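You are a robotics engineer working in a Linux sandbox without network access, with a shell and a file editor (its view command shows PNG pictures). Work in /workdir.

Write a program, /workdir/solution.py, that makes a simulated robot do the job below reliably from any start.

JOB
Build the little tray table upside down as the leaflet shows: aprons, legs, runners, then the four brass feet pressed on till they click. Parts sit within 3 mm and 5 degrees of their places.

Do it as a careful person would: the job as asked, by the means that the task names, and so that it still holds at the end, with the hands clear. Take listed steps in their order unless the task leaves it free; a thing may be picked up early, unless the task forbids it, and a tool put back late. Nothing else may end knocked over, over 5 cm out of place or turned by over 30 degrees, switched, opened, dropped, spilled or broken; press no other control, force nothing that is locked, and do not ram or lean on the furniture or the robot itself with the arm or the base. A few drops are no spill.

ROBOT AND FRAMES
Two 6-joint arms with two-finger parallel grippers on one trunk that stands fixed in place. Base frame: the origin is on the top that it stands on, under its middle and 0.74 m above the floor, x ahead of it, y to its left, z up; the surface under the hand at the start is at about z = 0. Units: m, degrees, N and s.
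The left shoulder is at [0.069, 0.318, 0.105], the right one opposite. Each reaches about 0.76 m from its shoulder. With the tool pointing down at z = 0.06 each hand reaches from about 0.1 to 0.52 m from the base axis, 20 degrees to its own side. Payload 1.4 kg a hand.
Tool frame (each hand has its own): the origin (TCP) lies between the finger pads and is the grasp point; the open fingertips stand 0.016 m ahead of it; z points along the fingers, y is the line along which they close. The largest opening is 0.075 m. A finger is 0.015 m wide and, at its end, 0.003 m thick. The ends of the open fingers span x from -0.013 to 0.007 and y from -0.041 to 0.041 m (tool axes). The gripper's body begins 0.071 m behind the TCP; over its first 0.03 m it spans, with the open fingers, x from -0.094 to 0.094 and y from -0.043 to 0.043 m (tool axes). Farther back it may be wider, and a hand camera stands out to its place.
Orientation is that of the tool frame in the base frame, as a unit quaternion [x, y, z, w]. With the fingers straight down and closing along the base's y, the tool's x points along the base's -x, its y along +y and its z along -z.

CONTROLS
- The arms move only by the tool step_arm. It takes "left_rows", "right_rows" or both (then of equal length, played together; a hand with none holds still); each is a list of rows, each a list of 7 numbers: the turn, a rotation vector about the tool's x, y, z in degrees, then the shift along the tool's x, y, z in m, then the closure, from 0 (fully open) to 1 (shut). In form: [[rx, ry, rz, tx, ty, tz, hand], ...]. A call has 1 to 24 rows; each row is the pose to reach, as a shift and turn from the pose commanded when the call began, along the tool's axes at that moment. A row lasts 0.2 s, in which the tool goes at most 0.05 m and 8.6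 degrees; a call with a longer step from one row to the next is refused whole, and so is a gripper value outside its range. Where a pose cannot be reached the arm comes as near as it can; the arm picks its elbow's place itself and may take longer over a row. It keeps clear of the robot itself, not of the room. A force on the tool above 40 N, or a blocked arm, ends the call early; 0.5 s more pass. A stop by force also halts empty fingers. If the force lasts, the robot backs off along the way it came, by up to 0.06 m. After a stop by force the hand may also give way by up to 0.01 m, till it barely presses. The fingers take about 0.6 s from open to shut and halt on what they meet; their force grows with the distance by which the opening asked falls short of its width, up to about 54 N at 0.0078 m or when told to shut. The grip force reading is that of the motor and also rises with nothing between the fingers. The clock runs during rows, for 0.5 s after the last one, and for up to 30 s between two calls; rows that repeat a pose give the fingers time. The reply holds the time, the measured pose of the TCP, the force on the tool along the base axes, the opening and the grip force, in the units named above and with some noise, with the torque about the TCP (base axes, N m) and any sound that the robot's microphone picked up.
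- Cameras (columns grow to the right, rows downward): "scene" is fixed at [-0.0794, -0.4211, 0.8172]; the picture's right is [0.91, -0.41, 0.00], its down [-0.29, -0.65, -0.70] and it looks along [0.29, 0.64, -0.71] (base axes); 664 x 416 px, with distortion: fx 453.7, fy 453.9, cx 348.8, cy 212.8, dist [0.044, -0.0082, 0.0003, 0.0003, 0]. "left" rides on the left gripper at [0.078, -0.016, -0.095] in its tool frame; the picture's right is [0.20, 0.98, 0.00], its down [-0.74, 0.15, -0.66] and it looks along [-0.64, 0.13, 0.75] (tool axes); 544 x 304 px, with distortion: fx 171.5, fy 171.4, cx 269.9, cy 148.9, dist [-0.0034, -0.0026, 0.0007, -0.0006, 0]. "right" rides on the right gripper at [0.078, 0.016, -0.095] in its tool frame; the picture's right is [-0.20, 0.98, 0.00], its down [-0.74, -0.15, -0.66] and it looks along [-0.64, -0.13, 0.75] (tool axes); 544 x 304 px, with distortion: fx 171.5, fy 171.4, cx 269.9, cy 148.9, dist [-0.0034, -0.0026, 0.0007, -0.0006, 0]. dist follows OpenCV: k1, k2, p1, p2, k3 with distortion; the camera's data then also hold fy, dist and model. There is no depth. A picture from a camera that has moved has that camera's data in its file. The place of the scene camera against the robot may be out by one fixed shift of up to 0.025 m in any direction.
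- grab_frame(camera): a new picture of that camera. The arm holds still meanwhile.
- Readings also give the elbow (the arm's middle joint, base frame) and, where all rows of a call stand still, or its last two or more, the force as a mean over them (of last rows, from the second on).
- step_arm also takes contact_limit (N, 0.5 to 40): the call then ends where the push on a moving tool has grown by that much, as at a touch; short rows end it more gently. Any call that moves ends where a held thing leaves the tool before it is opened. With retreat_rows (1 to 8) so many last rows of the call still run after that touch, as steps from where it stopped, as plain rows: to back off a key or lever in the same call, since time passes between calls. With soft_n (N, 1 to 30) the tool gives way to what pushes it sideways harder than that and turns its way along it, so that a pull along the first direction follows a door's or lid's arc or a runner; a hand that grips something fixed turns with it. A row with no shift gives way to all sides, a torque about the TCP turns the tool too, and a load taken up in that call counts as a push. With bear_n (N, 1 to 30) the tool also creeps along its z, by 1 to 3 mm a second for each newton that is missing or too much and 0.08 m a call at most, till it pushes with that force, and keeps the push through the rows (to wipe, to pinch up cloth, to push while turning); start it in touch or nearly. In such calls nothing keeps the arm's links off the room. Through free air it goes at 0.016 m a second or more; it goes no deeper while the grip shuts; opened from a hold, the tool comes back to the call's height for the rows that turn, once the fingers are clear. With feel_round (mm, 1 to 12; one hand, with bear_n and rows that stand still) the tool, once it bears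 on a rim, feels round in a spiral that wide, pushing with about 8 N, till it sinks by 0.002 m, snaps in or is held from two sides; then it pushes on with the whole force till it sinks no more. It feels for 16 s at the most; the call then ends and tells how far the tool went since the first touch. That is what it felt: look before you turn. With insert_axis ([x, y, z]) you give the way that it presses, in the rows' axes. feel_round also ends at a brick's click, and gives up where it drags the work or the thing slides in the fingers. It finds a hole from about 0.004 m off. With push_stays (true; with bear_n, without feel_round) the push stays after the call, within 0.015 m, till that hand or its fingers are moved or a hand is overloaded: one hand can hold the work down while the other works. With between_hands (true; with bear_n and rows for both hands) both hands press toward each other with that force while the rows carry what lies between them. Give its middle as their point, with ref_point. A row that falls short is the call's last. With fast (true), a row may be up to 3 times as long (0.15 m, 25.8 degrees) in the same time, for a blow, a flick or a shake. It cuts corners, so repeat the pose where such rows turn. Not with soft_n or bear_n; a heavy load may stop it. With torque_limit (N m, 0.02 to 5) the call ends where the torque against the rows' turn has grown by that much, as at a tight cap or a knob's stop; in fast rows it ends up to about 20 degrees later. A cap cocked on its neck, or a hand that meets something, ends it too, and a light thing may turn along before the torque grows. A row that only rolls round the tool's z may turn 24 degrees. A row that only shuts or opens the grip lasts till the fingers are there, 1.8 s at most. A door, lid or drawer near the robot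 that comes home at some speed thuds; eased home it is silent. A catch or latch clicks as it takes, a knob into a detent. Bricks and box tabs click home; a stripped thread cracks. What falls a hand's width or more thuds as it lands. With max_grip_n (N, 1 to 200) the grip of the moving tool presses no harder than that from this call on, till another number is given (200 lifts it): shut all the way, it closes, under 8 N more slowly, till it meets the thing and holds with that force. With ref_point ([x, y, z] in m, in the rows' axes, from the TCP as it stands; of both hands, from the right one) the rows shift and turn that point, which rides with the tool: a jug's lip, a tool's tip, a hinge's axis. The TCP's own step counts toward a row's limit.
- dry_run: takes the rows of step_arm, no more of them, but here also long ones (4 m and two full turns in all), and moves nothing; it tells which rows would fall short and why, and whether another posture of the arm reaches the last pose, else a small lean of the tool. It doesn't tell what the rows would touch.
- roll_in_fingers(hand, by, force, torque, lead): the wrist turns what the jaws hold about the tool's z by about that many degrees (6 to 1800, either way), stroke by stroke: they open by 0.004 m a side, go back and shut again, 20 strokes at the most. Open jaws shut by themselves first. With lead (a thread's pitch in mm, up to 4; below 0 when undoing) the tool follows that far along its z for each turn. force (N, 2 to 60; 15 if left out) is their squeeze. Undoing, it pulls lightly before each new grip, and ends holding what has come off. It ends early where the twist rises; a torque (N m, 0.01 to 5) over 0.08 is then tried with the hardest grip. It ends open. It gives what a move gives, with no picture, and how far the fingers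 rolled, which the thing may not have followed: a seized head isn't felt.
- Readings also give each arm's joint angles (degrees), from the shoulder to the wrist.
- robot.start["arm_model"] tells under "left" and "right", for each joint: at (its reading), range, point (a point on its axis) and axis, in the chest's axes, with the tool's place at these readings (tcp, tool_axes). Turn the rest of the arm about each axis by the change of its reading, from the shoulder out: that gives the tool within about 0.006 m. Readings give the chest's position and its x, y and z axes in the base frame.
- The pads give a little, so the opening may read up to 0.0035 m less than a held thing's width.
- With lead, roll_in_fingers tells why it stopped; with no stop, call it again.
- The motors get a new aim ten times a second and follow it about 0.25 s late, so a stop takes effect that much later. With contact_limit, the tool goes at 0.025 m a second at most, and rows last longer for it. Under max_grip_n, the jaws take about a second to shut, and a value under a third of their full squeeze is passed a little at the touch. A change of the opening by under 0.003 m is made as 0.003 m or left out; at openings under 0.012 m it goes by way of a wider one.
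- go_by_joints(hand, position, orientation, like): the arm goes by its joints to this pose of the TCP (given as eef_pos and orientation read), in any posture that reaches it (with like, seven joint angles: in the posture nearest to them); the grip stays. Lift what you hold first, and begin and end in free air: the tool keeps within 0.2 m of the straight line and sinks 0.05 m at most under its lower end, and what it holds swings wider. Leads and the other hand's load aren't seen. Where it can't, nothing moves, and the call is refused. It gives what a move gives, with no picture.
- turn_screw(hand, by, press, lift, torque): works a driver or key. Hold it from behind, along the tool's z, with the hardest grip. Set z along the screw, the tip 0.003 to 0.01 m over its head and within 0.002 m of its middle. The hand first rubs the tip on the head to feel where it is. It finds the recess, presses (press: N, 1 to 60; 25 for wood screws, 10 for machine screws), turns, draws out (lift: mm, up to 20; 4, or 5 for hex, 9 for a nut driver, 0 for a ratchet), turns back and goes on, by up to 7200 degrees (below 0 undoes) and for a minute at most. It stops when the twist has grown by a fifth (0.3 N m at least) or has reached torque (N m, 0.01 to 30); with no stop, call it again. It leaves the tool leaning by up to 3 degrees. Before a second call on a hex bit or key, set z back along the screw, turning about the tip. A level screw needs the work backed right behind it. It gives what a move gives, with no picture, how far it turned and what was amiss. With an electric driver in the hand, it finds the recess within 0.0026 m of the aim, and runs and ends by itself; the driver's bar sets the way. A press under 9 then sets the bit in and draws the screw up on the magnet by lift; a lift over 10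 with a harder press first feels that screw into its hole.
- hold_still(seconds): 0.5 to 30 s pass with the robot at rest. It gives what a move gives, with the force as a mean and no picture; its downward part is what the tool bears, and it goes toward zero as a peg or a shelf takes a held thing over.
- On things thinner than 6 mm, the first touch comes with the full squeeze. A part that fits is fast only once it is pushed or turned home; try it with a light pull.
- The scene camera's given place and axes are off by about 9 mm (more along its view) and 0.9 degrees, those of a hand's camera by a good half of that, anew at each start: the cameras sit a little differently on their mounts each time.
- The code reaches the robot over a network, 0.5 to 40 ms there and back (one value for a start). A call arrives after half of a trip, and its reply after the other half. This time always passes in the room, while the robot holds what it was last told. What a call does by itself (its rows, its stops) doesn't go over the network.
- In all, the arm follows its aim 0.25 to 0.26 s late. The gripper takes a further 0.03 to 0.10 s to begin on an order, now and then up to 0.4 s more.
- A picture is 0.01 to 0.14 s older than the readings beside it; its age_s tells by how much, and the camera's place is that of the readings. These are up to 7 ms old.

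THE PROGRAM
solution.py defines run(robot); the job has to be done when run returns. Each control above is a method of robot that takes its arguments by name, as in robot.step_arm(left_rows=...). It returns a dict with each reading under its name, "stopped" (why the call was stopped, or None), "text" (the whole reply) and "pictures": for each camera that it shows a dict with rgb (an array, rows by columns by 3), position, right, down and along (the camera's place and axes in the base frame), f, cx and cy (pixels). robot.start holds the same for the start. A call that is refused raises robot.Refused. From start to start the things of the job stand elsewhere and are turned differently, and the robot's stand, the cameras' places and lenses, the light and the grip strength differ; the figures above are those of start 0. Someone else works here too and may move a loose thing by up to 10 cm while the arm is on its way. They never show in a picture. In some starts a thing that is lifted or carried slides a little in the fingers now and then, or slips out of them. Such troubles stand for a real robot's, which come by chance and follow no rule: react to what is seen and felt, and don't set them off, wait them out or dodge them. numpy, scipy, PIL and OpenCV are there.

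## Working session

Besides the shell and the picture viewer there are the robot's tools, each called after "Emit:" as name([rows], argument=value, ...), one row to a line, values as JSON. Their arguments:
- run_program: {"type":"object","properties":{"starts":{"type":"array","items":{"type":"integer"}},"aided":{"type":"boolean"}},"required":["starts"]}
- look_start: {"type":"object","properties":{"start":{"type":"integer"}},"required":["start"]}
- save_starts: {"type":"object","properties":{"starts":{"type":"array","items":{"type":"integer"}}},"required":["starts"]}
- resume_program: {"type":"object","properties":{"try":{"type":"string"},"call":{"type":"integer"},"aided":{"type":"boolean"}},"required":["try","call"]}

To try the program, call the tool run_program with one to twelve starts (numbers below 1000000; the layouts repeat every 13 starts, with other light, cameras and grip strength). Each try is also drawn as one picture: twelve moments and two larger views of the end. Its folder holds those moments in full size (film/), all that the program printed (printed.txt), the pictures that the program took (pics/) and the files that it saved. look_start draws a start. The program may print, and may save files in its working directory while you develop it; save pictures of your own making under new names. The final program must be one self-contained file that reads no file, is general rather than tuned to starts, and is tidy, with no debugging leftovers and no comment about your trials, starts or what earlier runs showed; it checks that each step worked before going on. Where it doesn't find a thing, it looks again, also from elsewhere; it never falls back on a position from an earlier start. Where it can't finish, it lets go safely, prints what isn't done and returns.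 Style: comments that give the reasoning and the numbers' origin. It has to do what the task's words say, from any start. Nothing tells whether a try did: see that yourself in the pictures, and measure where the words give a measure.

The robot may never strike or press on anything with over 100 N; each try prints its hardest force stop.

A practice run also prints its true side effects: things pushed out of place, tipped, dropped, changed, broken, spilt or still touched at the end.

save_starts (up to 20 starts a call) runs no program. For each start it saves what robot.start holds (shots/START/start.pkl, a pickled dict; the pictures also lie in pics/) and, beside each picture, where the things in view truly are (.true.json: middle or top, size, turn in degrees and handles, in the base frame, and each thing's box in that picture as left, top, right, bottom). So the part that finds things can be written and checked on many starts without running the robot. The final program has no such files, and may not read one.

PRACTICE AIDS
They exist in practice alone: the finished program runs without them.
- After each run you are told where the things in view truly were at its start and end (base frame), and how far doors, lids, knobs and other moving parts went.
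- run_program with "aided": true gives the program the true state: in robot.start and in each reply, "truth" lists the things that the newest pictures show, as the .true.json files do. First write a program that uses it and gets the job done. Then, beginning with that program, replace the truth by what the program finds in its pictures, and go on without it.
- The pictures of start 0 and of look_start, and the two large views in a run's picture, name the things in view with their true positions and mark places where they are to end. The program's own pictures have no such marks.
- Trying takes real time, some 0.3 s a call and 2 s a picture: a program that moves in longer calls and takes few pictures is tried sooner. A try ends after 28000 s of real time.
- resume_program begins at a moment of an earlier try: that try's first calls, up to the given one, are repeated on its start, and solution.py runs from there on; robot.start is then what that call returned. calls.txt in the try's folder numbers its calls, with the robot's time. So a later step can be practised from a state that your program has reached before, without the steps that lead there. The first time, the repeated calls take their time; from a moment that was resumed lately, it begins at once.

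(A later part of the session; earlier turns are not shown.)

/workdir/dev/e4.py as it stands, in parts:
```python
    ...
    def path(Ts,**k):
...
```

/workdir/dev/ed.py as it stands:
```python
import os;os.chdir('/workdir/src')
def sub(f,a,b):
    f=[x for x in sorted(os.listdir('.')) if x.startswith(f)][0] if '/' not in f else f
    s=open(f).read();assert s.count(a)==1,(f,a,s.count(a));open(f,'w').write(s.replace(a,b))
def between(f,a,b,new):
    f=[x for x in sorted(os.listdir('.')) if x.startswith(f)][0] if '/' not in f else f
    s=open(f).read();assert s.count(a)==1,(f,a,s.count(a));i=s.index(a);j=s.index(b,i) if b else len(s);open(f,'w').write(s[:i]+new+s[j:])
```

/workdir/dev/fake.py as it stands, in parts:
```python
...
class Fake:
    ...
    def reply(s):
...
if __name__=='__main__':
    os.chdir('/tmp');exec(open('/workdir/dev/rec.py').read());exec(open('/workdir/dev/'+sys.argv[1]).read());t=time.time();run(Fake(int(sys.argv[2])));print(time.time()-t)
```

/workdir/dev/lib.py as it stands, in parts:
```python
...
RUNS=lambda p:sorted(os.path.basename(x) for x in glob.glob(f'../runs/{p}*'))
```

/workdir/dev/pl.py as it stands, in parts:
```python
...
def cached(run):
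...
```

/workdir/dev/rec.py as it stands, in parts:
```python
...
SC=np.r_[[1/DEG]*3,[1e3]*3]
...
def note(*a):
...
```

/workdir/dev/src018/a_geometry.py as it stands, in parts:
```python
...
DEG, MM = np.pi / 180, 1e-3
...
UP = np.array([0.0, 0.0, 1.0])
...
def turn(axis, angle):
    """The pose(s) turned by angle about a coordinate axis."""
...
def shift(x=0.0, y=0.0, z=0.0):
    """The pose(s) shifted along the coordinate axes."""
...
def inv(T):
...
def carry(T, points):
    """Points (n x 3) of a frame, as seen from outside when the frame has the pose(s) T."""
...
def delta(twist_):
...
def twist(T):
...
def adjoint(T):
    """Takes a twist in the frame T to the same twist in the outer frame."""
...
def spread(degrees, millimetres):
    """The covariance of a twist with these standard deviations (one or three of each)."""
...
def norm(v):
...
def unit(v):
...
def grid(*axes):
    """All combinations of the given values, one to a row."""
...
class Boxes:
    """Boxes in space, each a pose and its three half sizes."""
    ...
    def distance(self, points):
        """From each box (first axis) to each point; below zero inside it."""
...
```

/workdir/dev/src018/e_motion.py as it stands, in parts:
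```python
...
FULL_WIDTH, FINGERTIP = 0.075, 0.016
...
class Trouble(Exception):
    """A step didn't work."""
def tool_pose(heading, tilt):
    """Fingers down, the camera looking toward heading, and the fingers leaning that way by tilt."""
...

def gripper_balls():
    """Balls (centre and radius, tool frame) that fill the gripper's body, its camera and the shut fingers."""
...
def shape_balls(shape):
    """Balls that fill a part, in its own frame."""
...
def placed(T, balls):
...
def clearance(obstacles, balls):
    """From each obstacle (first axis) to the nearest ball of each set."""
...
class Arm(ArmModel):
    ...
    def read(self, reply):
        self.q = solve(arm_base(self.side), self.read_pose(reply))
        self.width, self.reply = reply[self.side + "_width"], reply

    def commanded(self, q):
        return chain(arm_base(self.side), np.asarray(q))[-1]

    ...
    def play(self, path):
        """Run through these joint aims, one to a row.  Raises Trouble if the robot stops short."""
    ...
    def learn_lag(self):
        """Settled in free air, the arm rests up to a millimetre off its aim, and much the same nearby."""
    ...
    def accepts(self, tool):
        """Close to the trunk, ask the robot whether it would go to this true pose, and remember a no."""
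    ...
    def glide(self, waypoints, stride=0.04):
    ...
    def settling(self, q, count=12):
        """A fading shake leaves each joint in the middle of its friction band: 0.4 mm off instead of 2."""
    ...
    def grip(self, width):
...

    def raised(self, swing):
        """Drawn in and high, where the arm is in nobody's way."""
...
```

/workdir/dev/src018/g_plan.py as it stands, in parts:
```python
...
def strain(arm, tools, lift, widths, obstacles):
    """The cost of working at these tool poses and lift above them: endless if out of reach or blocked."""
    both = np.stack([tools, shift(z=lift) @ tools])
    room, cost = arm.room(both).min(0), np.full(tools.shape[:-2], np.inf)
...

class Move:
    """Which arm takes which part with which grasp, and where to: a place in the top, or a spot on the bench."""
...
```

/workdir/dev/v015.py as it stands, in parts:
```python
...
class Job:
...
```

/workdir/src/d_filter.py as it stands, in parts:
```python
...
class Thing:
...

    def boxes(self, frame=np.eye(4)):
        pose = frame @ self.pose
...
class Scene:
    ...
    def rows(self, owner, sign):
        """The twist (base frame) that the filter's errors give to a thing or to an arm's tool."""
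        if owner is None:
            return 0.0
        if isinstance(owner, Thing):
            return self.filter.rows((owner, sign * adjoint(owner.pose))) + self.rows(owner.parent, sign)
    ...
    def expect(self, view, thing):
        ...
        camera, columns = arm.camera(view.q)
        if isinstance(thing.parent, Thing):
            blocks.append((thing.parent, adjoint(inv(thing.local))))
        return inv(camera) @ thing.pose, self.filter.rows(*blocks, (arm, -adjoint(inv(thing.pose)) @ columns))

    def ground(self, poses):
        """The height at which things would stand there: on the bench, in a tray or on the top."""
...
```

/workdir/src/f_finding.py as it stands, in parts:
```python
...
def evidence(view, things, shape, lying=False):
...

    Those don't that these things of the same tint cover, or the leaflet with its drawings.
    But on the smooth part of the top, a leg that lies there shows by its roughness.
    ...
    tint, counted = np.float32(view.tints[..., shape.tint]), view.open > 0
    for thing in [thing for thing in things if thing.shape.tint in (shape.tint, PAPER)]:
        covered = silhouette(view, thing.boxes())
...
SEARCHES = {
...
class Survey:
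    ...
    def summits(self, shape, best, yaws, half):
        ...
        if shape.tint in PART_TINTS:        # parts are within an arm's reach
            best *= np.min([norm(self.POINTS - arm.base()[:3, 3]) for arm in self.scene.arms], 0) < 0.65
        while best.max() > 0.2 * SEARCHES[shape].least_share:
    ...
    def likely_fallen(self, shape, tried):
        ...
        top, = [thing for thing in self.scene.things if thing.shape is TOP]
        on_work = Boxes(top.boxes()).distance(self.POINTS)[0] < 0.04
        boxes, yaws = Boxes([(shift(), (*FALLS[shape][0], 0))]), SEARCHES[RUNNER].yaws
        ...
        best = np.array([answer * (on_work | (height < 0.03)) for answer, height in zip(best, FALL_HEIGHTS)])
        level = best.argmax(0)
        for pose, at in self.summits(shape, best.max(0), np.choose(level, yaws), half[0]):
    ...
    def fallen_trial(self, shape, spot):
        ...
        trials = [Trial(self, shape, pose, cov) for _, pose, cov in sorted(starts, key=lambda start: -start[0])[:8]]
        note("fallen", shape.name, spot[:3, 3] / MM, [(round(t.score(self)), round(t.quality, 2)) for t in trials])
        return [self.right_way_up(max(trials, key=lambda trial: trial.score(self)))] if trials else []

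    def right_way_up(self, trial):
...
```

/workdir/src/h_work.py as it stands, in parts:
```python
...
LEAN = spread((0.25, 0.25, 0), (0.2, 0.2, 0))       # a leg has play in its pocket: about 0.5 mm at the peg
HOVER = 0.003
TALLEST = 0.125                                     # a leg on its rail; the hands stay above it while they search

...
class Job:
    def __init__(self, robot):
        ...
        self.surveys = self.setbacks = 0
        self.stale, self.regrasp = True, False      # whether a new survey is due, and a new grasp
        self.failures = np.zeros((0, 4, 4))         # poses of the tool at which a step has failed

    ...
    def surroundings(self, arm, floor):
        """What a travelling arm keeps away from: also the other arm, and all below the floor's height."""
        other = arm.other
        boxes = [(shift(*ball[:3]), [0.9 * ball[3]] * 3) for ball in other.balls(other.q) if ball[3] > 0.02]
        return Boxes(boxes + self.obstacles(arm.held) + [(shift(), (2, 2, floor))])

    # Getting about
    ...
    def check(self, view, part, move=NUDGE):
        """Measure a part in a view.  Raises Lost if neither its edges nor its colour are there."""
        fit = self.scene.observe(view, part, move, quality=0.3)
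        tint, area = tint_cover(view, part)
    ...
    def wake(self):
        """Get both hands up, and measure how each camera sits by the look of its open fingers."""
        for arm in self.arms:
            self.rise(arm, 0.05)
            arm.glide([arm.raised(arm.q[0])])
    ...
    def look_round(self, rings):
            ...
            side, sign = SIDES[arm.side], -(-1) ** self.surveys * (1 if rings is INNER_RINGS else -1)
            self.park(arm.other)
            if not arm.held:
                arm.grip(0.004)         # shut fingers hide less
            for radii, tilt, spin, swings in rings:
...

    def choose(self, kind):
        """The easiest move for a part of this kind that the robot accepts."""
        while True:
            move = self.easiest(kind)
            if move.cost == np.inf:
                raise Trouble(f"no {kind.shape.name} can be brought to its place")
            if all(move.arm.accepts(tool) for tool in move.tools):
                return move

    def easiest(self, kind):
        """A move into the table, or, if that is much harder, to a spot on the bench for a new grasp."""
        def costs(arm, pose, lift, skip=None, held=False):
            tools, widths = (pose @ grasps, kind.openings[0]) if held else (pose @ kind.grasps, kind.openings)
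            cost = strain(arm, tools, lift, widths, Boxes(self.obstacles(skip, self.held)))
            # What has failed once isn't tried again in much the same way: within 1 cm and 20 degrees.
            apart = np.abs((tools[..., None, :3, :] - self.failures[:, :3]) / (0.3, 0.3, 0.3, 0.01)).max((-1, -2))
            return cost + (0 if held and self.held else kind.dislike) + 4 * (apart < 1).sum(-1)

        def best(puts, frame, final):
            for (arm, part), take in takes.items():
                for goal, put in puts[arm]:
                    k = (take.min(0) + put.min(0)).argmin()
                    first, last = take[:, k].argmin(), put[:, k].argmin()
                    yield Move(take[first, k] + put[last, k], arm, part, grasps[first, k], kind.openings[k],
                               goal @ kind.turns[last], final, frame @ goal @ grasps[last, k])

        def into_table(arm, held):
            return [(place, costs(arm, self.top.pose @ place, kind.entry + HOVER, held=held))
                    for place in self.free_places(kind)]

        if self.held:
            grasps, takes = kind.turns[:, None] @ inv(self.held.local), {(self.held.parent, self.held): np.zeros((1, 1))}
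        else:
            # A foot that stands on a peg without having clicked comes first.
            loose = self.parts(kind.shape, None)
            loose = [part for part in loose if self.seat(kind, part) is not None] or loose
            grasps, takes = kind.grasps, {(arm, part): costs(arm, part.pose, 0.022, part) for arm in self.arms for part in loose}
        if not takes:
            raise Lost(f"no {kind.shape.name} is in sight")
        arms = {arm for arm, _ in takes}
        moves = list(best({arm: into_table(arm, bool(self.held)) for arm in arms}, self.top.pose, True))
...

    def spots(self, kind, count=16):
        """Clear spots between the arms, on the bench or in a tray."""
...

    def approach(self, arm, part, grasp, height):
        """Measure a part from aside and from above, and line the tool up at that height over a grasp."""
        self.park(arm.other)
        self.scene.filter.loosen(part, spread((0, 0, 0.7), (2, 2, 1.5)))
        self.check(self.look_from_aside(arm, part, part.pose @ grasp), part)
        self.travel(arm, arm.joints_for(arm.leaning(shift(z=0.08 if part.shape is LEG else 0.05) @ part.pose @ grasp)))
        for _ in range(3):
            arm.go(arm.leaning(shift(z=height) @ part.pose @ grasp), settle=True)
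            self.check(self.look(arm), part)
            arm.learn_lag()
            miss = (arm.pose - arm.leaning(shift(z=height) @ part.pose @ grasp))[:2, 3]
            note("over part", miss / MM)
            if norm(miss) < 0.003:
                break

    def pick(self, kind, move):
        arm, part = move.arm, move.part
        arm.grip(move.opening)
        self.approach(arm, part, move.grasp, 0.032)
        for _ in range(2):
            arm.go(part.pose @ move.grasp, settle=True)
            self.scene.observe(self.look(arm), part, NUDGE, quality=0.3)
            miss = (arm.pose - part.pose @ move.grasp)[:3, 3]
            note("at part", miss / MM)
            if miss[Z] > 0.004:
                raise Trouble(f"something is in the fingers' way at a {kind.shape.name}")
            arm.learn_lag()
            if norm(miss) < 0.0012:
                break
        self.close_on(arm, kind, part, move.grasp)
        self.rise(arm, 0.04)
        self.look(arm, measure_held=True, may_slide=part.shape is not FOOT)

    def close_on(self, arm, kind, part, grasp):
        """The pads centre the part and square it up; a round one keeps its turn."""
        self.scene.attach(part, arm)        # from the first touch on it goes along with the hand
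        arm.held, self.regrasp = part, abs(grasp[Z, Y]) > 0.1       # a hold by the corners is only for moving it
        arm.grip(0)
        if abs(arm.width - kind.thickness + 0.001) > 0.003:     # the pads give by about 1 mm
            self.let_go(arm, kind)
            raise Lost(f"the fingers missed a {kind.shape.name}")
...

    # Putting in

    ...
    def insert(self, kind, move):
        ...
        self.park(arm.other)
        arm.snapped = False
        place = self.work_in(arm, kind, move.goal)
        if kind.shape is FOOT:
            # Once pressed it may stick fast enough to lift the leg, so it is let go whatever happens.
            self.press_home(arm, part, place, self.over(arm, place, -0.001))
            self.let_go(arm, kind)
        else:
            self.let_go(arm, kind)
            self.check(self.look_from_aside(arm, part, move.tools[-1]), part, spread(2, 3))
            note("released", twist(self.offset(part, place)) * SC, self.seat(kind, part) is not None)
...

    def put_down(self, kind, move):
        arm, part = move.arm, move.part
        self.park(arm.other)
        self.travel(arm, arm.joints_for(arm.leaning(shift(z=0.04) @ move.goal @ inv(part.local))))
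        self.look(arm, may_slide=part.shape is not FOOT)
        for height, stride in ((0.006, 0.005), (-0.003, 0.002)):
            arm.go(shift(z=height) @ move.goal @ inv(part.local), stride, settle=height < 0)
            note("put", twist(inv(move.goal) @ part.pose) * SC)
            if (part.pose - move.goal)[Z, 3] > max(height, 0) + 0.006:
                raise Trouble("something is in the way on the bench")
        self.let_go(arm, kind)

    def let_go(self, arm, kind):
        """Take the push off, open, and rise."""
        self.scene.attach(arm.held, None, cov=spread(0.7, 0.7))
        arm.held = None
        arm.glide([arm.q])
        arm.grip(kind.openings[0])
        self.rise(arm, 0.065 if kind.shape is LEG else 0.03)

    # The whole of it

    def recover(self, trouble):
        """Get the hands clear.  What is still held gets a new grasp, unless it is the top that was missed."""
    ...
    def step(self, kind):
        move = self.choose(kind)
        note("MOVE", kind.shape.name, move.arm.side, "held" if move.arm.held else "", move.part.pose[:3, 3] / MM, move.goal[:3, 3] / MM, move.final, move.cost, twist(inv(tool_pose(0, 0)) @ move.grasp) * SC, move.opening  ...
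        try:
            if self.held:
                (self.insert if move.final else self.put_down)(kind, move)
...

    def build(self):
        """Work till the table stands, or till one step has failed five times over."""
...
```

```bash
cd /workdir/dev && cat > /tmp/e.py <<'E'
import sys;sys.path.insert(0,'/workdir/dev')
from ed import *
# finding
sub('f','''    Those don't that these things of the same tint cover, or the leaflet with its drawings.''','''    Those don't that these things of the same tint cover, or the leaflet with its drawings, or the basket.''')
sub('f','in (shape.tint, PAPER)]:','in (shape.tint, PAPER, BAMBOO)]:')
sub('f','for arm in self.scene.arms], 0) < 0.65','for arm in self.scene.arms], 0) < 0.58')
between('f','''        on_work = Boxes''','''        level = best''','''        beside = Boxes(top.boxes()).distance(self.POINTS)[0]
        boxes, yaws = Boxes([(shift(), (*FALLS[shape][0], 0))]), SEARCHES[RUNNER].yaws
        best, yaws, half = zip(*(self.answers(self.layer(height, shape, True), boxes, yaws) for height in FALL_HEIGHTS))
        best = np.multiply(best, [beside > 0.002, beside < 1, beside < 0.04, beside < 0.04])
''')
sub('f','''[(round(t.score(self)), round(t.quality, 2)) for t in trials])
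        return [self.right_way_up(max(trials, key=lambda trial: trial.score(self)))] if trials else []
''','''" ".join("%.0f/%.2f" % (t.score(self), t.quality) for t in trials))
        scores = [trial.score(self) for trial in trials]
        # Seen from near, even a foot scores about 15; the floor beyond the bench's edge gives up to 6.
        return [self.right_way_up(trials[np.argmax(scores)])] if max(scores, default=0) > 7 else []
''')
# filter
sub('d','''        if owner is None:
            return 0.0
''','''        if owner is None:
            return self.filter.rows()
''')
between('d','''        if isinstance(thing.parent, Thing):
            blocks.append''','''    def ground''','''        into = adjoint(inv(thing.pose))
        return inv(camera) @ thing.pose, self.filter.rows(*blocks, (arm, -into @ columns)) + into @ self.rows(thing.parent, 1)

''')
sub('d','''    def boxes(self, frame=np.eye(4)):''','''    def own(self, cov):
        """A covariance along the base's axes, along the thing's own."""
        into = np.kron(np.eye(2), self.pose[:3, :3].T)
        return into @ cov @ into.T

    def boxes(self, frame=np.eye(4)):''')
# motion
sub('e','''def gripper_balls():''','''def lifted(tools, height):
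    """Tool poses raised square to their line of closing, so that what is between the fingers stays there."""
    y = tools[..., :3, Y]
    return shift(*np.moveaxis(unit(UP - y * y[..., Z:]) * height, -1, 0)) @ tools


def gripper_balls():''')
sub('e','''        self.width, self.reply = reply[self.side + "_width"], reply
''','''        self.reply = reply
        for arm in filter(None, (self, self.other)):
            arm.width = reply[arm.side + "_width"]
''')
sub('e','''    def raised(self, swing):''','''    def bulk(self, q, load=True):
        """Boxes for the other arm to keep away from.  The fingers count only while they hold something."""
        return [(shift(*ball[:3]), [0.9 * ball[3]] * 3) for ball in self.balls(q, load=False) if self.held or ball[3] > 0.02]

    def raised(self, swing):''')
sub('e','def bulk(self, q, load=True)','def bulk(self, q)')
# planning
sub('g','np.stack([tools, shift(z=lift) @ tools])','np.stack([tools, lifted(tools, lift)])')
between('g','class Move:',None,'''def end_pinches(reaches, height, across):
    """Frames near both ends of a long part, z pointing outward, turned about that by across."""
    return (turn(Z, (0, np.pi))[:, None] @ shift(reaches, 0, height / 2) @ turn(Y, np.pi / 2) @ turn(Z, across)).reshape(-1, 4, 4)


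# Where fallen parts are pinched: frames whose y is the line of closing, the thickness there, and
# the cost of coming at various angles from the frame's z.  Aprons and runners are taken near an end,
# and legs by the block, to be handed over.  A leg that is taken aslant by the shaft can be stood up
# at once, and a foot comes the nearer to standing the more it is taken from its closed end.
SQUARE_ON, ALL_ROUND = ((0, 90, 130), (3, 0, 2)), turn(Z, np.arange(0, 180, 15) * DEG)
PINCHES = {
    LONG_APRON: [(end_pinches((0.075, 0.092), APRON_HEIGHT, np.pi / 2), APRON_HEIGHT, *SQUARE_ON)],
    SHORT_APRON: [(end_pinches((0.051,), APRON_HEIGHT, np.pi / 2), APRON_HEIGHT, *SQUARE_ON)],
    RUNNER: [(end_pinches((0.045, 0.08), RUNNER_HEIGHT, np.pi / 2), RUNNER_HEIGHT, *SQUARE_ON),
             (end_pinches((0.045, 0.08), RUNNER_HEIGHT, 0), 0.024, *SQUARE_ON)],
    LEG: [(shift(z=0.0735) @ ALL_ROUND, 0.018, (55, 90, 130), (0, 15, 30)),
          (shift(z=0.02) @ turn(X, np.pi) @ ALL_ROUND[::6], 0.022, (0, 90, 130), (12, 6, 8))],
    FOOT: [(FOOT.middle @ ALL_ROUND, 0.018, (0, 180), (0, 36))]}


def fallen_grasps(part):
    """For each way to pinch a fallen part: the grasps from above, their openings and dislikes, and the thickness."""
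    for frames, thickness, angles, costs in PINCHES[part.shape]:
        frame, heading, angle, depth, gap = grid(range(len(frames)), (0, np.pi), range(-180, 180, 5), (8, 5, 2.5, 1), (6, 3)).T
        grasps = frames[frame.astype(int)] @ tool_pose(heading, angle * DEG) @ shift(z=depth * MM - FINGERTIP)
        _, roll, down, _ = (part.pose @ grasps)[:, Z].T
        dislike = np.interp(np.abs(angle), angles, costs) + 10 * np.exp(-depth / 3) + 6 - gap + 7 * (1 + down) + 10 * roll ** 2
        usable = (down < -0.5) & (np.abs(roll) < 0.75) & (np.abs(angle) <= angles[-1])
        yield grasps[usable], thickness + 2 * gap[usable] * MM, dislike[usable], thickness


class Move:
    """What an arm does next with a part: take it with a grasp, or bring it to a goal if it is held.

    The goal is a place in the top if the move is final.  Else it is a spot on the bench or, if
    there is a move of the other arm to follow on, in the air.
    """

    def __init__(self, cost, arm, part, grasp, opening, thickness, goal=None, top=None, follow=None):
        self.cost, self.arm, self.part, self.grasp = cost, arm, part, grasp
        self.opening, self.thickness, self.goal, self.follow = opening, thickness, goal, follow
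        self.final, self.tools = top is not None, [] if part.parent else [part.pose @ grasp]
        if goal is not None:
            self.tools.append((top.pose if top else np.eye(4)) @ goal @ grasp)
''')
# work
sub('h','''        other = arm.other
        boxes = [(shift(*ball[:3]), [0.9 * ball[3]] * 3) for ball in other.balls(other.q) if ball[3] > 0.02]
        return Boxes(boxes + self.obstacles(arm.held) + [(shift(), (2, 2, floor))])
''','''        return Boxes(arm.other.bulk(arm.other.q) + self.obstacles(arm.held) + [(shift(), (2, 2, floor))])
''')
sub('h','fit = self.scene.observe(view, part, move, quality=0.3)','fit = self.scene.observe(view, part, part.own(move), quality=0.3)')
sub('h','''        self.failures = np.zeros''','''        self.release = FULL_WIDTH                   # the opening that lets the held part go
        self.failures = np.zeros''')
between('h','    def choose(self','    def spots','''    def choose(self, kind):
        """The easiest move for a part of this kind that the robot accepts."""
        loose = [self.held] if self.held else self.parts(kind.shape, None)
        if not loose:
            raise Lost(f"no {kind.shape.name} is in sight")
        # First comes a foot that stands on a peg without having clicked, then what has fallen and may be in the way.
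        for parts in ([part for part in loose if self.seat(kind, part) is not None],
                      [part for part in loose if part.fallen], loose):
            while parts and (move := min(self.moves(kind, parts), key=lambda move: move.cost)).cost < np.inf:
                if all(step.arm.accepts(tool) for step in (move, move.follow) if step for tool in step.tools):
                    return move
        raise Trouble(f"no {kind.shape.name} can be brought to its place")

    def effort(self, arm, tools, widths, skip=None, lift=0.022, also=()):
        """The strain at these tool poses.  What has failed isn't soon tried again within 1 cm and 20 degrees."""
        apart = np.abs((tools[..., None, :3, :] - self.failures[:, :3]) / (0.3, 0.3, 0.3, 0.01)).max((-1, -2))
        return strain(arm, tools, lift, widths, Boxes([*also, *self.obstacles(skip, self.held)])) + 4 * (apart < 1).sum(-1)

    def moves(self, kind, parts):
        """Moves into the table and, if those are hard, moves that lead to a new grasp."""
        def taking(arm, pose, skip=None):
            return self.effort(arm, pose @ kind.grasps, kind.openings, skip) + kind.dislike

        def putting(arm, pose, grasps, lift=0.022):
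            if grasps is kind.grasps:
                return self.effort(arm, pose @ grasps, kind.openings, lift=lift) + kind.dislike
            return self.effort(arm, pose @ grasps, self.release, lift=lift)

        def into_table(arm, grasps):
            return [(place, putting(arm, self.top.pose @ place, grasps, kind.entry + HOVER)) for place in self.free_places(kind)]

        def best(puts, top=None):
            for (arm, part), take in takes.items():
                for goal, put in puts[arm]:
                    k = (take.min(0) + put.min(0)).argmin()
                    first, last = take[:, k].argmin(), put[:, k].argmin()
                    grasp = grasps[0 if self.held else first, k]
                    yield Move(take[first, k] + put[last, k] + 50 * (self.regrasp and top is not None), arm, part, grasp,
                               kind.openings[k], kind.thickness, goal @ grasps[last, k] @ inv(grasp), top)

        if self.held:
            grasps, takes = kind.turns[:, None] @ inv(self.held.local), {(self.held.parent, self.held): np.zeros((1, 1))}
        else:
            grasps, takes = kind.grasps, {(arm, part): taking(arm, part.pose, part) for arm in self.arms for part in parts}
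        arms = {arm for arm, _ in takes}
        moves = list(best({arm: into_table(arm, grasps) for arm in arms}, self.top))
        if min(move.cost for move in moves) > 8:
            # For each arm and grasp, the least that it costs to bring a part home with it.
            home = {arm: np.min([put for _, put in into_table(arm, kind.grasps)], (0, 1)) for arm in self.arms}
            stops = {arm: [] for arm in arms}
            for spot in self.spots(kind):
                onward = min((taking(arm, spot) + home[arm]).min() for arm in self.arms)
                for arm in arms:
                    stops[arm].append((spot, putting(arm, spot, grasps) + onward + 2))
            moves += best(stops)
            if self.held and min(move.cost for move in moves) > 40:
                moves += [*self.handovers(kind, home[self.held.parent.other]), *self.tips(kind)]
        return moves + [move for part in parts if part.fallen and not self.held for move in self.rescues(part)]

    def rescues(self, part):
        """Ways to take up a fallen part; how to stand it up is planned once it is held."""
        for arm, (grasps, openings, dislike, thickness) in itertools.product(self.arms, fallen_grasps(part)):
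            if len(grasps):
                costs = self.effort(arm, part.pose @ grasps, openings, part) + dislike + 10
                yield Move(costs.min(), arm, part, grasps[costs.argmin()], openings[costs.argmin()], thickness)

    def handovers(self, kind, home):
        """Ways to hold the part upright in the air for the other hand.  A foot has no room for two hands."""
        part, giver, taker = self.held, self.held.parent, self.held.parent.other
        x, y, z, yaw = grid(np.arange(0.15, 0.46, 0.05), np.arange(-0.2, 0.21, 0.05), (0.06, 0.1, 0.14, 0.18), range(0, 360, 15)).T
        goals = shift(x, y, z) @ turn(Z, yaw * DEG)
        tools = goals @ inv(part.local)
        room = np.min([giver.room(tools), giver.room(tools @ shift(z=-BACK_OFF)),
                       taker.room(lifted(goals[:, None] @ kind.grasps[:, len(TILTS) // 2], 0.03)).max(1)], 0)
        goals = goals[(room > 4 * DEG) & (kind.shape is not FOOT)]
        costs = self.effort(giver, goals @ inv(part.local), self.release, lift=-0.015) + goals[:, Z, 3] / 0.05
        costs[clearance(Boxes(self.obstacles(part)), placed(goals, shape_balls(part.shape))).min(0) < 0.03] = np.inf
        for k in [k for k in np.argsort(costs)[:20] if costs[k] < np.inf]:
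            bulk = giver.bulk(giver.joints_for(goals[k] @ inv(part.local)))
            bulk = [(pose, np.add(half, 0.012)) for pose, half in bulk]
            take = self.effort(taker, goals[k] @ kind.grasps, kind.openings, lift=0.05, also=bulk) + kind.dislike + np.minimum(home, 15)
            at = np.unravel_index(take.argmin(), take.shape)
            follow = Move(0, taker, part, kind.grasps[at], kind.openings[at[1]], kind.thickness, goals[k])
            yield Move(costs[k] + take[at], giver, part, inv(part.local), None, None, goals[k], follow=follow)

    def tips(self, kind):
        """Ways to put the part down as it comes: a foot so that it tips toward standing, others as low as may be."""
        part, arm = self.held, self.held.parent
        heading, tilt = grid(range(0, 360, 30), range(-60, 61, 3)).T * DEG
        poses = tool_pose(heading, tilt) @ part.local
        middles = (poses @ part.shape.middle)[:, :3, 3]
        heights = middles[:, Z] - carry(poses, part.shape.sharp[:, 0])[..., Z].min(1)
        poses = shift(*(UP * heights[:, None] - middles).T) @ poses
        dislike = np.arccos(poses[:, Z, Z].clip(-1, 1)) / (5 * DEG) if kind.shape is FOOT else 30 + heights / 0.002
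        for spot in self.spots(kind, 8):
            costs = self.effort(arm, spot @ poses @ inv(part.local), self.release) + dislike + 10
            costs[clearance(Boxes(self.obstacles(part)[1:]), placed(spot @ poses, shape_balls(part.shape))).min(0) < 0.005] = np.inf
            yield Move(costs.min(), arm, part, inv(part.local), None, None, spot @ poses[costs.argmin()])

''')
between('h','    def approach(self','    # Putting in','''    def approach(self, arm, part, grasp, height):
        """Measure a part from aside and from above, and line the tool up at that height over a grasp."""
        def over(height):
            return arm.leaning(lifted(part.pose @ grasp, height))

        self.scene.filter.loosen(part, part.own(spread((0, 0, 0.7), (2, 2, 1.5))))
        self.check(self.look_from_aside(arm, part, part.pose @ grasp), part)
        self.travel(arm, arm.joints_for(over(0.08 if part.shape is LEG and not part.fallen else 0.05)))
        for _ in range(3):
            arm.go(over(height), settle=True)
            self.check(self.look(arm), part)
            arm.learn_lag()
            miss = (arm.pose - over(height))[:2, 3]
            note("over part", miss / MM)
            if norm(miss) < 0.003:
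                break

    def pick(self, kind, move):
        arm, part, giver = move.arm, move.part, move.part.parent
        arm.grip(move.opening)
        self.approach(arm, part, move.grasp, 0.032)
        for _ in range(2):
            arm.go(part.pose @ move.grasp, settle=True)
            self.scene.observe(self.look(arm), part, part.own(NUDGE), quality=0.3)
            miss = (arm.pose - part.pose @ move.grasp)[:3, 3]
            note("at part", miss / MM)
            if miss[Z] > 0.004:
                raise Trouble(f"something is in the fingers' way at a {kind.shape.name}")
            arm.learn_lag()
            if norm(miss) < 0.0012:
                break
        self.close_on(move)
        if giver:
            giver.held = None
            giver.grip(self.release)
            giver.go(giver.pose @ shift(z=-BACK_OFF))
        # A hold from any other side than the usual one is only for moving the part.
        self.regrasp = abs(move.grasp[Z, Y]) > 0.1 or move.grasp[Z, Z] > -np.cos(32 * DEG)
        self.release = max(move.opening, move.thickness + kind.openings[0] - kind.thickness)
        self.rise(arm, 0.04)
        self.look(arm, measure_held=True, may_slide=part.shape is not FOOT)

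    def close_on(self, move):
        """The pads centre the part and square it up; a round one keeps its turn."""
        arm, part, grasp, giver = move.arm, move.part, move.grasp, move.part.parent
        self.scene.attach(part, arm)        # from the first touch on it goes along with the hand
        arm.held = part
        arm.grip(0)
        if abs(arm.width - move.thickness + 0.001) > 0.003:     # the pads give by about 1 mm
            self.let_go(arm, move.opening, giver)
            raise Lost(f"the fingers missed a {part.shape.name}")
        pads, kept = self.pads(arm), np.diag([0, 1, part.shape in (LEG, FOOT), 1, 0, 1])
        into = adjoint(inv(part.local) @ pads)
        part.local = pads @ delta(kept @ twist(inv(pads) @ part.local @ grasp @ pads)) @ inv(grasp @ pads)
        self.scene.attach(part, arm, into @ kept @ np.linalg.inv(into),
                          into @ spread((0.4, 0.15, 0.45), (0.3, 0.4, 0.3)) @ into.T)

    def hand_over(self, kind, move):
        """Hold the part upright in the air, where the other hand picks it like any other."""
        arm, part = move.arm, move.part
        self.travel(arm, arm.joints_for(move.goal @ inv(part.local)))
        arm.play(arm.settling(arm.aim))
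        self.look(arm)
        self.scene.filter.loosen(part, spread(1, 1))
        self.pick(kind, move.follow)

''')
sub('h','''        self.park(arm.other)
        arm.snapped = False
        place = self.work_in''','''        arm.snapped = False
        place = self.work_in''')
sub('h','''-0.001))
            self.let_go(arm, kind)
        else:
            self.let_go(arm, kind)
''','''-0.001))
            self.let_go(arm, self.release)
        else:
            self.let_go(arm, self.release)
''')
between('h','    def put_down','    # The whole of it','''    def put_down(self, kind, move):
        arm, part = move.arm, move.part
        self.travel(arm, arm.joints_for(arm.leaning(shift(z=0.04) @ move.goal @ inv(part.local))))
        self.look(arm, may_slide=part.shape is not FOOT)
        for height, stride in ((0.006, 0.005), (-0.003, 0.002)):
            arm.go(shift(z=height) @ move.goal @ inv(part.local), stride, settle=height < 0)
            note("put", twist(inv(move.goal) @ part.pose) * SC)
            if (part.pose - move.goal)[Z, 3] > max(height, 0) + 0.006:
                raise Trouble("something is in the way on the bench")
        self.let_go(arm, self.release)
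        if move.goal[Z, Z] < np.cos(2 * DEG):       # it has tipped over and must be found again
            self.scene.remove(part)
            self.stale = True

    def let_go(self, arm, opening, keeper=None):
        """Take the push off, open, and rise."""
        part, arm.held, self.regrasp = arm.held, None, self.regrasp and bool(keeper)
        self.scene.attach(part, keeper, cov=spread(0.7, 0.7))
        arm.glide([arm.q])
        arm.grip(opening)
        self.rise(arm, 0.065 if part.shape is LEG else 0.03)

''')
between('h','''        for arm in self.arms:
            if arm.held and arm.width < 0.004:''','    def build','''        for arm in sorted(self.arms, key=lambda arm: bool(arm.held)):
            if arm.held and arm.width < 0.004:
                self.scene.remove(arm.held)
                arm.held = None
            if arm.pose[Z, 3] < 0.2:
                self.rise(arm, 0.05)
        self.regrasp = bool(self.held) and (self.regrasp or not isinstance(trouble, Lost))
        if self.held and not self.regrasp:
            self.find_top(Survey(self.scene, self.look_round(INNER_RINGS)))

    def step(self, kind):
        move = self.choose(kind)
        note("MOVE", kind.shape.name, move.arm.side, "held" if move.arm.held else "", move.part.pose[:3, 3] / MM, "" if move.goal is None else move.goal[:3, 3] / MM, "final" if move.final else "hand over" if move.follow else "", move.cost, twist(inv(tool_pose(0, 0)) @ move.grasp) * SC, (move.opening or 0) / MM)
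        if self.held:
            action = self.insert if move.final else self.hand_over if move.follow else self.put_down
        else:
            action = self.pick if self.seat(kind, move.part) is None else self.press_foot
        try:
            self.park(move.arm.other)
            action(kind, move)
        except Trouble as trouble:
            if not isinstance(trouble, Lost) or move.follow:
                self.failures = np.concatenate([self.failures, move.tools[:1]])
            raise

''')
sub('h','''                    move = self.choose(kind)
                    if not move.final:
                        self.put_down(kind, move)
''','''                    self.park(arm.other)
                    self.put_down(kind, min(self.tips(kind), key=lambda move: move.cost))
''')
sub('h','''                    self.regrasp = True
                    self.park(arm.other)''','''                    self.park(arm.other)''')
sub('h','''HOVER = 0.003
''','''HOVER, BACK_OFF = 0.003, 0.04
''')
E
python /tmp/e.py; cat pl.py fake.py
```

```text
# the whole plan on a recorded survey, with moves taken as done
from sv import *
import lib,resource
from fake import Fake
def job(run,which=0,data=None):
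    log,wake,out=data or surveys(run);R=Fake(0);R.start=dict(log[0][2]);R.dry_run=lambda **k:dict(text='ok');R.go_by_joints=lambda **k:dict(R.start,stopped=None)
    J=Job(R);arms={a.side:a for a in J.arms}
    for i,s,p,w,t in wake:J.scene.observe(View(withrgb(p),arms[s],w),Thing(fingers_shape(FULL_WIDTH),np.eye(4),arms[s]))
    V=[];J.truth=[]
    for i,s,p,w,tr in out[which]:
        v=View(withrgb(p),arms[s],w);v.mask_gripper();V.append(v)
        J.truth+=[t for t in tr if not any(o['name']==t['name'] and norm(np.subtract(o['centre'],t['centre']))<.004 for o in J.truth)]
    cut=[i for i in range(1,len(V)) if V[i].arm.side=='left' and V[i-1].arm.side=='right'][0]
    for s,a in arms.items():a.bench_colour=bench_colour([v for v in V[:cut] if v.arm is a])
    J.look_round=lambda rings:V[:cut] if rings is INNER_RINGS else V[cut:]
    return J
def cached(run):
    f=f'/tmp/job_{run}.pkl'
    if not os.path.exists(f) or '-f' in sys.argv:
        J=job(run);t=time.time();J.take_stock();print(run,'stock %.0f'%(time.time()-t),len(J.scene.things))
        pickle.dump(([a.errors for a in J.arms],[(t.shape.name,t.pose) for t in J.scene.things]),open(f,'wb'))
    E,T=pickle.load(open(f,'rb'));log0=next(stream(f'../runs/{run}/log.pkl'));R=Fake(0);R.start=dict(log0[2]);R.dry_run=lambda **k:dict(text='ok');R.go_by_joints=lambda **k:dict(R.start,stopped=None)
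    J=Job(R);ALL={s.name:s for s in SEARCHES}
    for a,e in zip(J.arms,E):a.errors=e;a.width=.02
    for n,P in T:J.scene.add(ALL[n],P,spread(.2,1))
    J.top=J.parts(TOP,None)[0];return J
if __name__=='__main__':
  for run in [r for a in sys.argv[1:] if a[0]!='-' for r in RUNS(a)]:
    J=cached(run);print(run)
    for n in range(40):
        kind=J.next_kind()
        if kind is None:break
        t=time.time()
        try:m=J.choose(kind)
        except Trouble as e:print('   !!!',e);break
        g=twist(inv(tool_pose(0,0))@m.grasp)*SC;tip=(m.grasp@shift(z=FINGERTIP))[:3,3]/MM
        print('   %-11s %s %s cost %.1f tip %s tilt %.0f open %.0f %s cpu %.1f'%(kind.shape.name,m.arm.side[0],(m.part.pose[:2,3]/MM).round(),m.cost,tip.round(),np.arcsin(m.grasp[2,0])/DEG,m.opening/MM,'' if m.final else 'VIA %s'%(m.goal[:3,3]/MM).round(),time.time()-t))
        if m.final:m.part.local=m.goal;m.part.parent=J.top
        else:m.part.local=m.goal
  print('rss',resource.getrusage(0).ru_maxrss/1024)
# kinematic stand-in, to catch programming errors before a run
from lib import *
class Fake:
    class Refused(Exception):pass
    def __init__(s,n):
        s.start=pickle.load(open(f'/workdir/shots/{n}/start.pkl','rb'));s.T={h:read(s.start,h) for h in SIDES};s.w={h:.075 for h in SIDES};s.t=0;s.rows=0
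    def reply(s):
        r=dict(s.start);r['stopped']=None;r['clock']=s.t
        for h in SIDES:r[h+'_eef_pos']=s.T[h][:3,3].tolist();r[h+'_orientation']=Rotation.from_matrix(s.T[h][:3,:3]).as_quat().tolist();r[h+'_width']=s.w[h]
        return r
    def step_arm(s,**k):
        for h in SIDES:
            if h+'_rows' in k:
                R=k[h+'_rows'];assert len(R)<=24;P=s.T[h]
                for r in R:
                    T=s.T[h]@delta(np.array(r[:6])*np.repeat([DEG,1],3));d=twist(inv(P)@T);assert norm(d[:3])<8.6*DEG and norm(d[3:])<.05,d;P=T
                s.T[h]=P;s.w[h]=.075*(1-R[-1][6]);s.t+=.2*len(R)+.5
        return s.reply()
    def dry_run(s,**k):print('dry');return dict(text='ok')
    def go_by_joints(s,**k):return s.reply()
    def grab_frame(s,camera):
        if camera!='scene':print(camera,s.T[camera][:3,3],solve(arm_base(camera),s.T[camera]).__truediv__(DEG).round())
        return dict(pictures=s.start['pictures'])
if __name__=='__main__':
    os.chdir('/tmp');exec(open('/workdir/dev/rec.py').read());exec(open('/workdir/dev/'+sys.argv[1]).read());t=time.time();run(Fake(int(sys.argv[2])));print(time.time()-t)
```

```bash
cd /workdir/dev && cat > /tmp/e.py <<'E'
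import sys;sys.path.insert(0,'/workdir/dev')
from ed import *
sub('h','''                    grasp = grasps[0 if self.held else first, k]
                    yield Move(take[first, k] + put[last, k] + 50 * (self.regrasp and top is not None), arm, part, grasp,
                               kind.openings[k], kind.thickness, goal @ grasps[last, k] @ inv(grasp), top)
''','''                    cost = take[first, k] + put[last, k] + 50 * (self.regrasp and top is not None)
                    yield Move(cost, arm, part, grasps[first, k], kind.openings[k], kind.thickness,
                               goal @ kind.turns[last] @ inv(kind.turns[first]), top)
''')
sub('h','''self.release, lift=-0.015) + goals''','''self.release, lift=0, also=[(shift(), (2, 2, 0.03))]) + goals''')
sub('h','''        heights = middles[:, Z] - carry(poses, part.shape.sharp[:, 0])[..., Z].min(1)
''','''        points = np.vstack([part.shape.sharp[:, 0], carry(inv(part.local), grid((-0.007, 0.007), (0,), (FINGERTIP + 0.002,)))])
        heights = middles[:, Z] - carry(poses, points)[..., Z].min(1)
''')
sub('h','''        arm.play(arm.settling(arm.aim))
        self.look(arm)
''','''        arm.play(arm.settling(arm.aim))
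''')
sub('h','''                    self.park(arm.other)
                    self.put_down(kind, min(self.tips(kind), key=lambda move: move.cost))
''','''                    self.park(arm.other)
                    self.regrasp = True
                    moves = [move for move in self.moves(kind, [arm.held]) if not (move.final or move.follow)]
                    self.put_down(kind, min(moves, key=lambda move: move.cost))
''')
E
python /tmp/e.py; cat > pf.py <<'E'
# plans for fallen parts, with moves taken as done
from pl import *
rng=np.random.default_rng(int(sys.argv[1]))
def drop(J,kind,part):
    sh=kind.shape;home=part.pose[:3,3].copy()
    for _ in range(500):
        u=rng.uniform(0,1.1);c=home*(1-u)+J.top.pose[:3,3]*u+rng.normal(0,.04,3)
        R={LEG:turn(Y,np.pi/2)@turn(Z,rng.integers(2)*np.pi/2),FOOT:turn(Y,rng.choice([1,2])*np.pi/2)}.get(sh,turn(X,rng.choice([-1,1])*np.pi/2))
        P=shift(c[0],c[1])@turn(Z,rng.uniform(0,7))@R@inv(sh.middle);g=float(J.scene.ground(P@sh.middle))
        P[2,3]+=g-carry(P,sh.sharp[:,0])[:,2].min();B=shape_balls(sh).copy();B[:,3]/=1.25
        for dz in ((0,) if sh is FOOT or g>.01 else (0,.008,.01)):
            if clearance(Boxes(J.obstacles(part)[1:]),placed(shift(z=dz)@P,B)).min()>0 and min(norm((a.base()-P@sh.middle)[:2,3]) for a in J.arms)<.47:part.local=shift(z=dz)@P;return
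def apply(J,kind,m):
    p=m.part
    if m.follow:m.arm.held=None;p.parent=None;p.local=m.goal;m=m.follow
    if p.parent is None:
        p.parent=m.arm;p.local=inv(m.grasp);m.arm.held=p;m.arm.q=m.arm.joints_for(m.tools[0]);m.arm.width=m.thickness
        J.regrasp=abs(m.grasp[Z,Y])>.1 or m.grasp[Z,Z]>-np.cos(32*DEG);J.release=m.opening;return
    m.arm.held=None;J.regrasp=False;p.local=m.goal;p.parent=J.top if m.final else None
    if not m.final and m.goal[2,2]<.999 and p.shape is FOOT:
        t=np.arccos(m.goal[2,2])/DEG;c=(m.goal@FOOT.middle)[:3,3];g=float(J.scene.ground(m.goal))
        t=0 if t<52 else 90 if t<126 else 180
        p.local=shift(c[0],c[1],g+(.009 if t==90 else .0065))@turn(Z,np.arctan2(m.goal[1,2],m.goal[0,2]))@turn(Y,t*DEG)@inv(FOOT.middle)
runs=RUNS('015')
for run in rng.permutation(runs)[:int(sys.argv[2])]:
    J=cached(run)
    for kind in J.kinds:
        parts=J.parts(kind.shape,None);n=rng.integers(len(parts)) if parts else 0
        for i,(p,place) in enumerate(zip(parts,kind.places[rng.permutation(len(kind.places))])):
            if i==n:
                drop(J,kind,p);out=[];t=time.time();c=(inv(J.top.pose)@p.pose@p.shape.middle)[:3,3];w=(p.pose@p.shape.middle)[:3,3]
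                others=[q for q in parts[i+1:]];ok=False
                for k in range(10):
                    loose=[J.held or p]
                    m=min(J.moves(kind,loose),key=lambda m:m.cost)
                    if m.cost==np.inf:out.append('STUCK');break
                    T=m.tools[0];what='take' if not J.held else 'IN' if m.final else 'hand' if m.follow else 'put%.0f'%(np.arccos(min(1,m.goal[2,2]))/DEG)
                    out.append('%s %s c%.0f t%.0f'%(what,m.arm.side[0],m.cost,np.arccos(-T[2,2])/DEG)+(' '+str((m.goal[:3,3]*1e3).round().astype(int)) if m.follow else ''))
                    apply(J,kind,m)
                    if what=='IN':ok=True;break
                print(run[-2:],kind.shape.name,(w*1e3).round().astype(int),'on top' if (np.abs(c[:2])<(.13,.095)).all() else '','|'.join(out),'cpu %.0f'%(time.time()-t),flush=True)
                for a in J.arms:a.held=None
                J.regrasp=False
                if ok:continue
            p.local=J.free_places(kind)[0];p.parent=J.top
E
ls /tmp/job_* | head -20; (timeout 550 python pf.py 1 3 > /tmp/a1.txt 2>&1 & timeout 550 python pf.py 2 3  > /tmp/a2.txt 2>&1; wait); cat /tmp/a1.txt /tmp/a2.txt | cut -c1-200
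```

```text
/tmp/job_014_start22.pkl
/tmp/job_015_start26.pkl
/tmp/job_015_start27.pkl
/tmp/job_015_start28.pkl
/tmp/job_015_start29.pkl
/tmp/job_015_start30.pkl
/tmp/job_015_start31.pkl
/tmp/job_015_start32.pkl
/tmp/job_015_start33.pkl
/tmp/job_015_start34.pkl
/tmp/job_015_start36.pkl
/tmp/job_015_start37.pkl
/tmp/job_015_start38.pkl
34 long apron [320 127  22] on top take l c12 t0|hand l c5 t90 [ 350 -100  100]|IN r c1 t25 cpu 6
34 short apron [269 -51  19]  take r c13 t15|hand r c4 t90 [300 200 100]|IN l c0 t10 cpu 7
34 leg [285 280  29] on top take l c21 t25|put92 l c47 t27|take r c17 t37|put88 r c48 t33|take r c13 t33|put88 r c48 t33|take r c13 t33|put88 r c48 t33|take r c13 t33|put88 r c48 t33 cpu 38
34 runner [279 502  17]  take l c11 t0|hand l c18 t90 [ 300 -200  100]|put0 r c7 t15|take l c3 t5|IN l c0 t5 cpu 11
34 foot [266 252  27] on top take l c38 t42|put17 l c15 t33|take l c5 t20|IN l c2 t20 cpu 14
38 long apron [282 290  22] on top take l c17 t0|hand l c4 t90 [ 400 -200  100]|IN r c1 t20 cpu 6
38 short apron [347   0   9]  take r c20 t0|hand r c7 t90 [350 150 100]|IN l c0 t10 cpu 7
38 leg [294 196  29] on top take r c19 t38|put0 r c3 t55|take l c0 t0|IN l c0 t0 cpu 7
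38 runner [223  70  12]  take r c13 t0|hand r c3 t90 [300  50 100]|IN l c0 t10 cpu 10
38 foot [247 436  11]  take l c43 t40|put110 l c35 t30|take r c32 t0|put57 r c24 t33|take l c32 t0|put60 l c24 t30|take r c32 t0|put57 r c24 t33|take l c32 t0|put60 l c24 t30 cpu 63
30 long apron [ 280 -271   22] on top take r c11 t0|put90 r c45 t3|take r c12 t3|put90 r c45 t3|take r c12 t3|put90 r c45 t3|take r c12 t3|put90 r c45 t3|take r c12 t3|put90 r c45 t3 cpu 17
30 short apron [ 259 -430   19]  take r c11 t0|hand r c5 t90 [300 150 100]|IN l c0 t25 cpu 6
30 leg [ 287 -140   29] on top take l c16 t35|put91 l c47 t36|take l c15 t36|put91 l c47 t36|take l c15 t36|put91 l c47 t36|take l c15 t36|put91 l c47 t36|take l c15 t36|put91 l c47 t36 cpu 23
30 runner [ 198 -396   25]  take r c12 t0|hand r c17 t90 [400 150 100]|IN l c0 t25 cpu 8
30 foot [258 -33   9]  take l c30 t10|put53 l c22 t27|take r c31 t5|put52 r c23 t33|take r c4 t5|IN r c2 t5 cpu 19
28 long apron [ 356 -343   17]  take r c11 t0|put90 r c45 t3|take l c11 t3|hand l c3 t90 [ 350 -200  100]|IN r c0 t10 cpu 8
28 short apron [ 278 -179   22] on top take r c19 t0|hand r c20 t90 [250 200 100]|put0 l c3 t15|take r c1 t5|IN r c1 t5 cpu 7
28 leg [396 -60  11]  take r c19 t5|put94 r c46 t9|take l c17 t4|put93 l c46 t3|take l c17 t3|put93 l c46 t3|take l c17 t3|put93 l c46 t3|take l c17 t3|put93 l c46 t3 cpu 40
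28 runner [ 173 -102   12]  take r c12 t0|hand r c18 t90 [350 200 100]|put0 l c8 t15|take r c3 t10|IN r c0 t10 cpu 13
28 foot [386 219  14]  take l c24 t35|put25 l c18 t30|take r c4 t15|IN r c1 t15 cpu 11
26 long apron [324 127  22] on top take l c11 t0|hand l c17 t90 [ 350 -150  100]|IN r c0 t20 cpu 4
26 short apron [424 -70  19]  take r c11 t0|hand r c9 t90 [300 150 100]|IN l c1 t5 cpu 4
26 leg [280 254  29] on top take l c18 t25|put0 l c4 t65|take l c1 t10|IN l c0 t10 cpu 5
26 runner [198 554  25]  take l c11 t0|hand l c17 t90 [ 350 -200  100]|put0 r c7 t10|take l c3 t5|IN l c0 t5 cpu 13
26 foot [227 357  27] on top take l c33 t29|put32 l c19 t33|take l c5 t20|IN l c2 t20 cpu 11
36 long apron [235 232  22] on top take l c14 t25|hand l c11 t90 [ 300 -150  100]|IN r c0 t30 cpu 4
36 short apron [ 270 -261   17]  take r c14 t0|hand r c8 t90 [250 150 100]|IN l c1 t5 cpu 4
36 leg [353 356  26]  take l c23 t25|put97 l c48 t18|take r c18 t2|put92 r c47 t3|take r c18 t2|put93 r c47 t3|take r c18 t3|put93 r c47 t3|take r c18 t3|put93 r c47 t3 cpu 30
36 runner [251 374  25]  take l c11 t0|hand l c4 t90 [ 250 -200  100]|IN r c0 t20 cpu 11
36 foot [306 193  27] on top STUCK cpu 10
```

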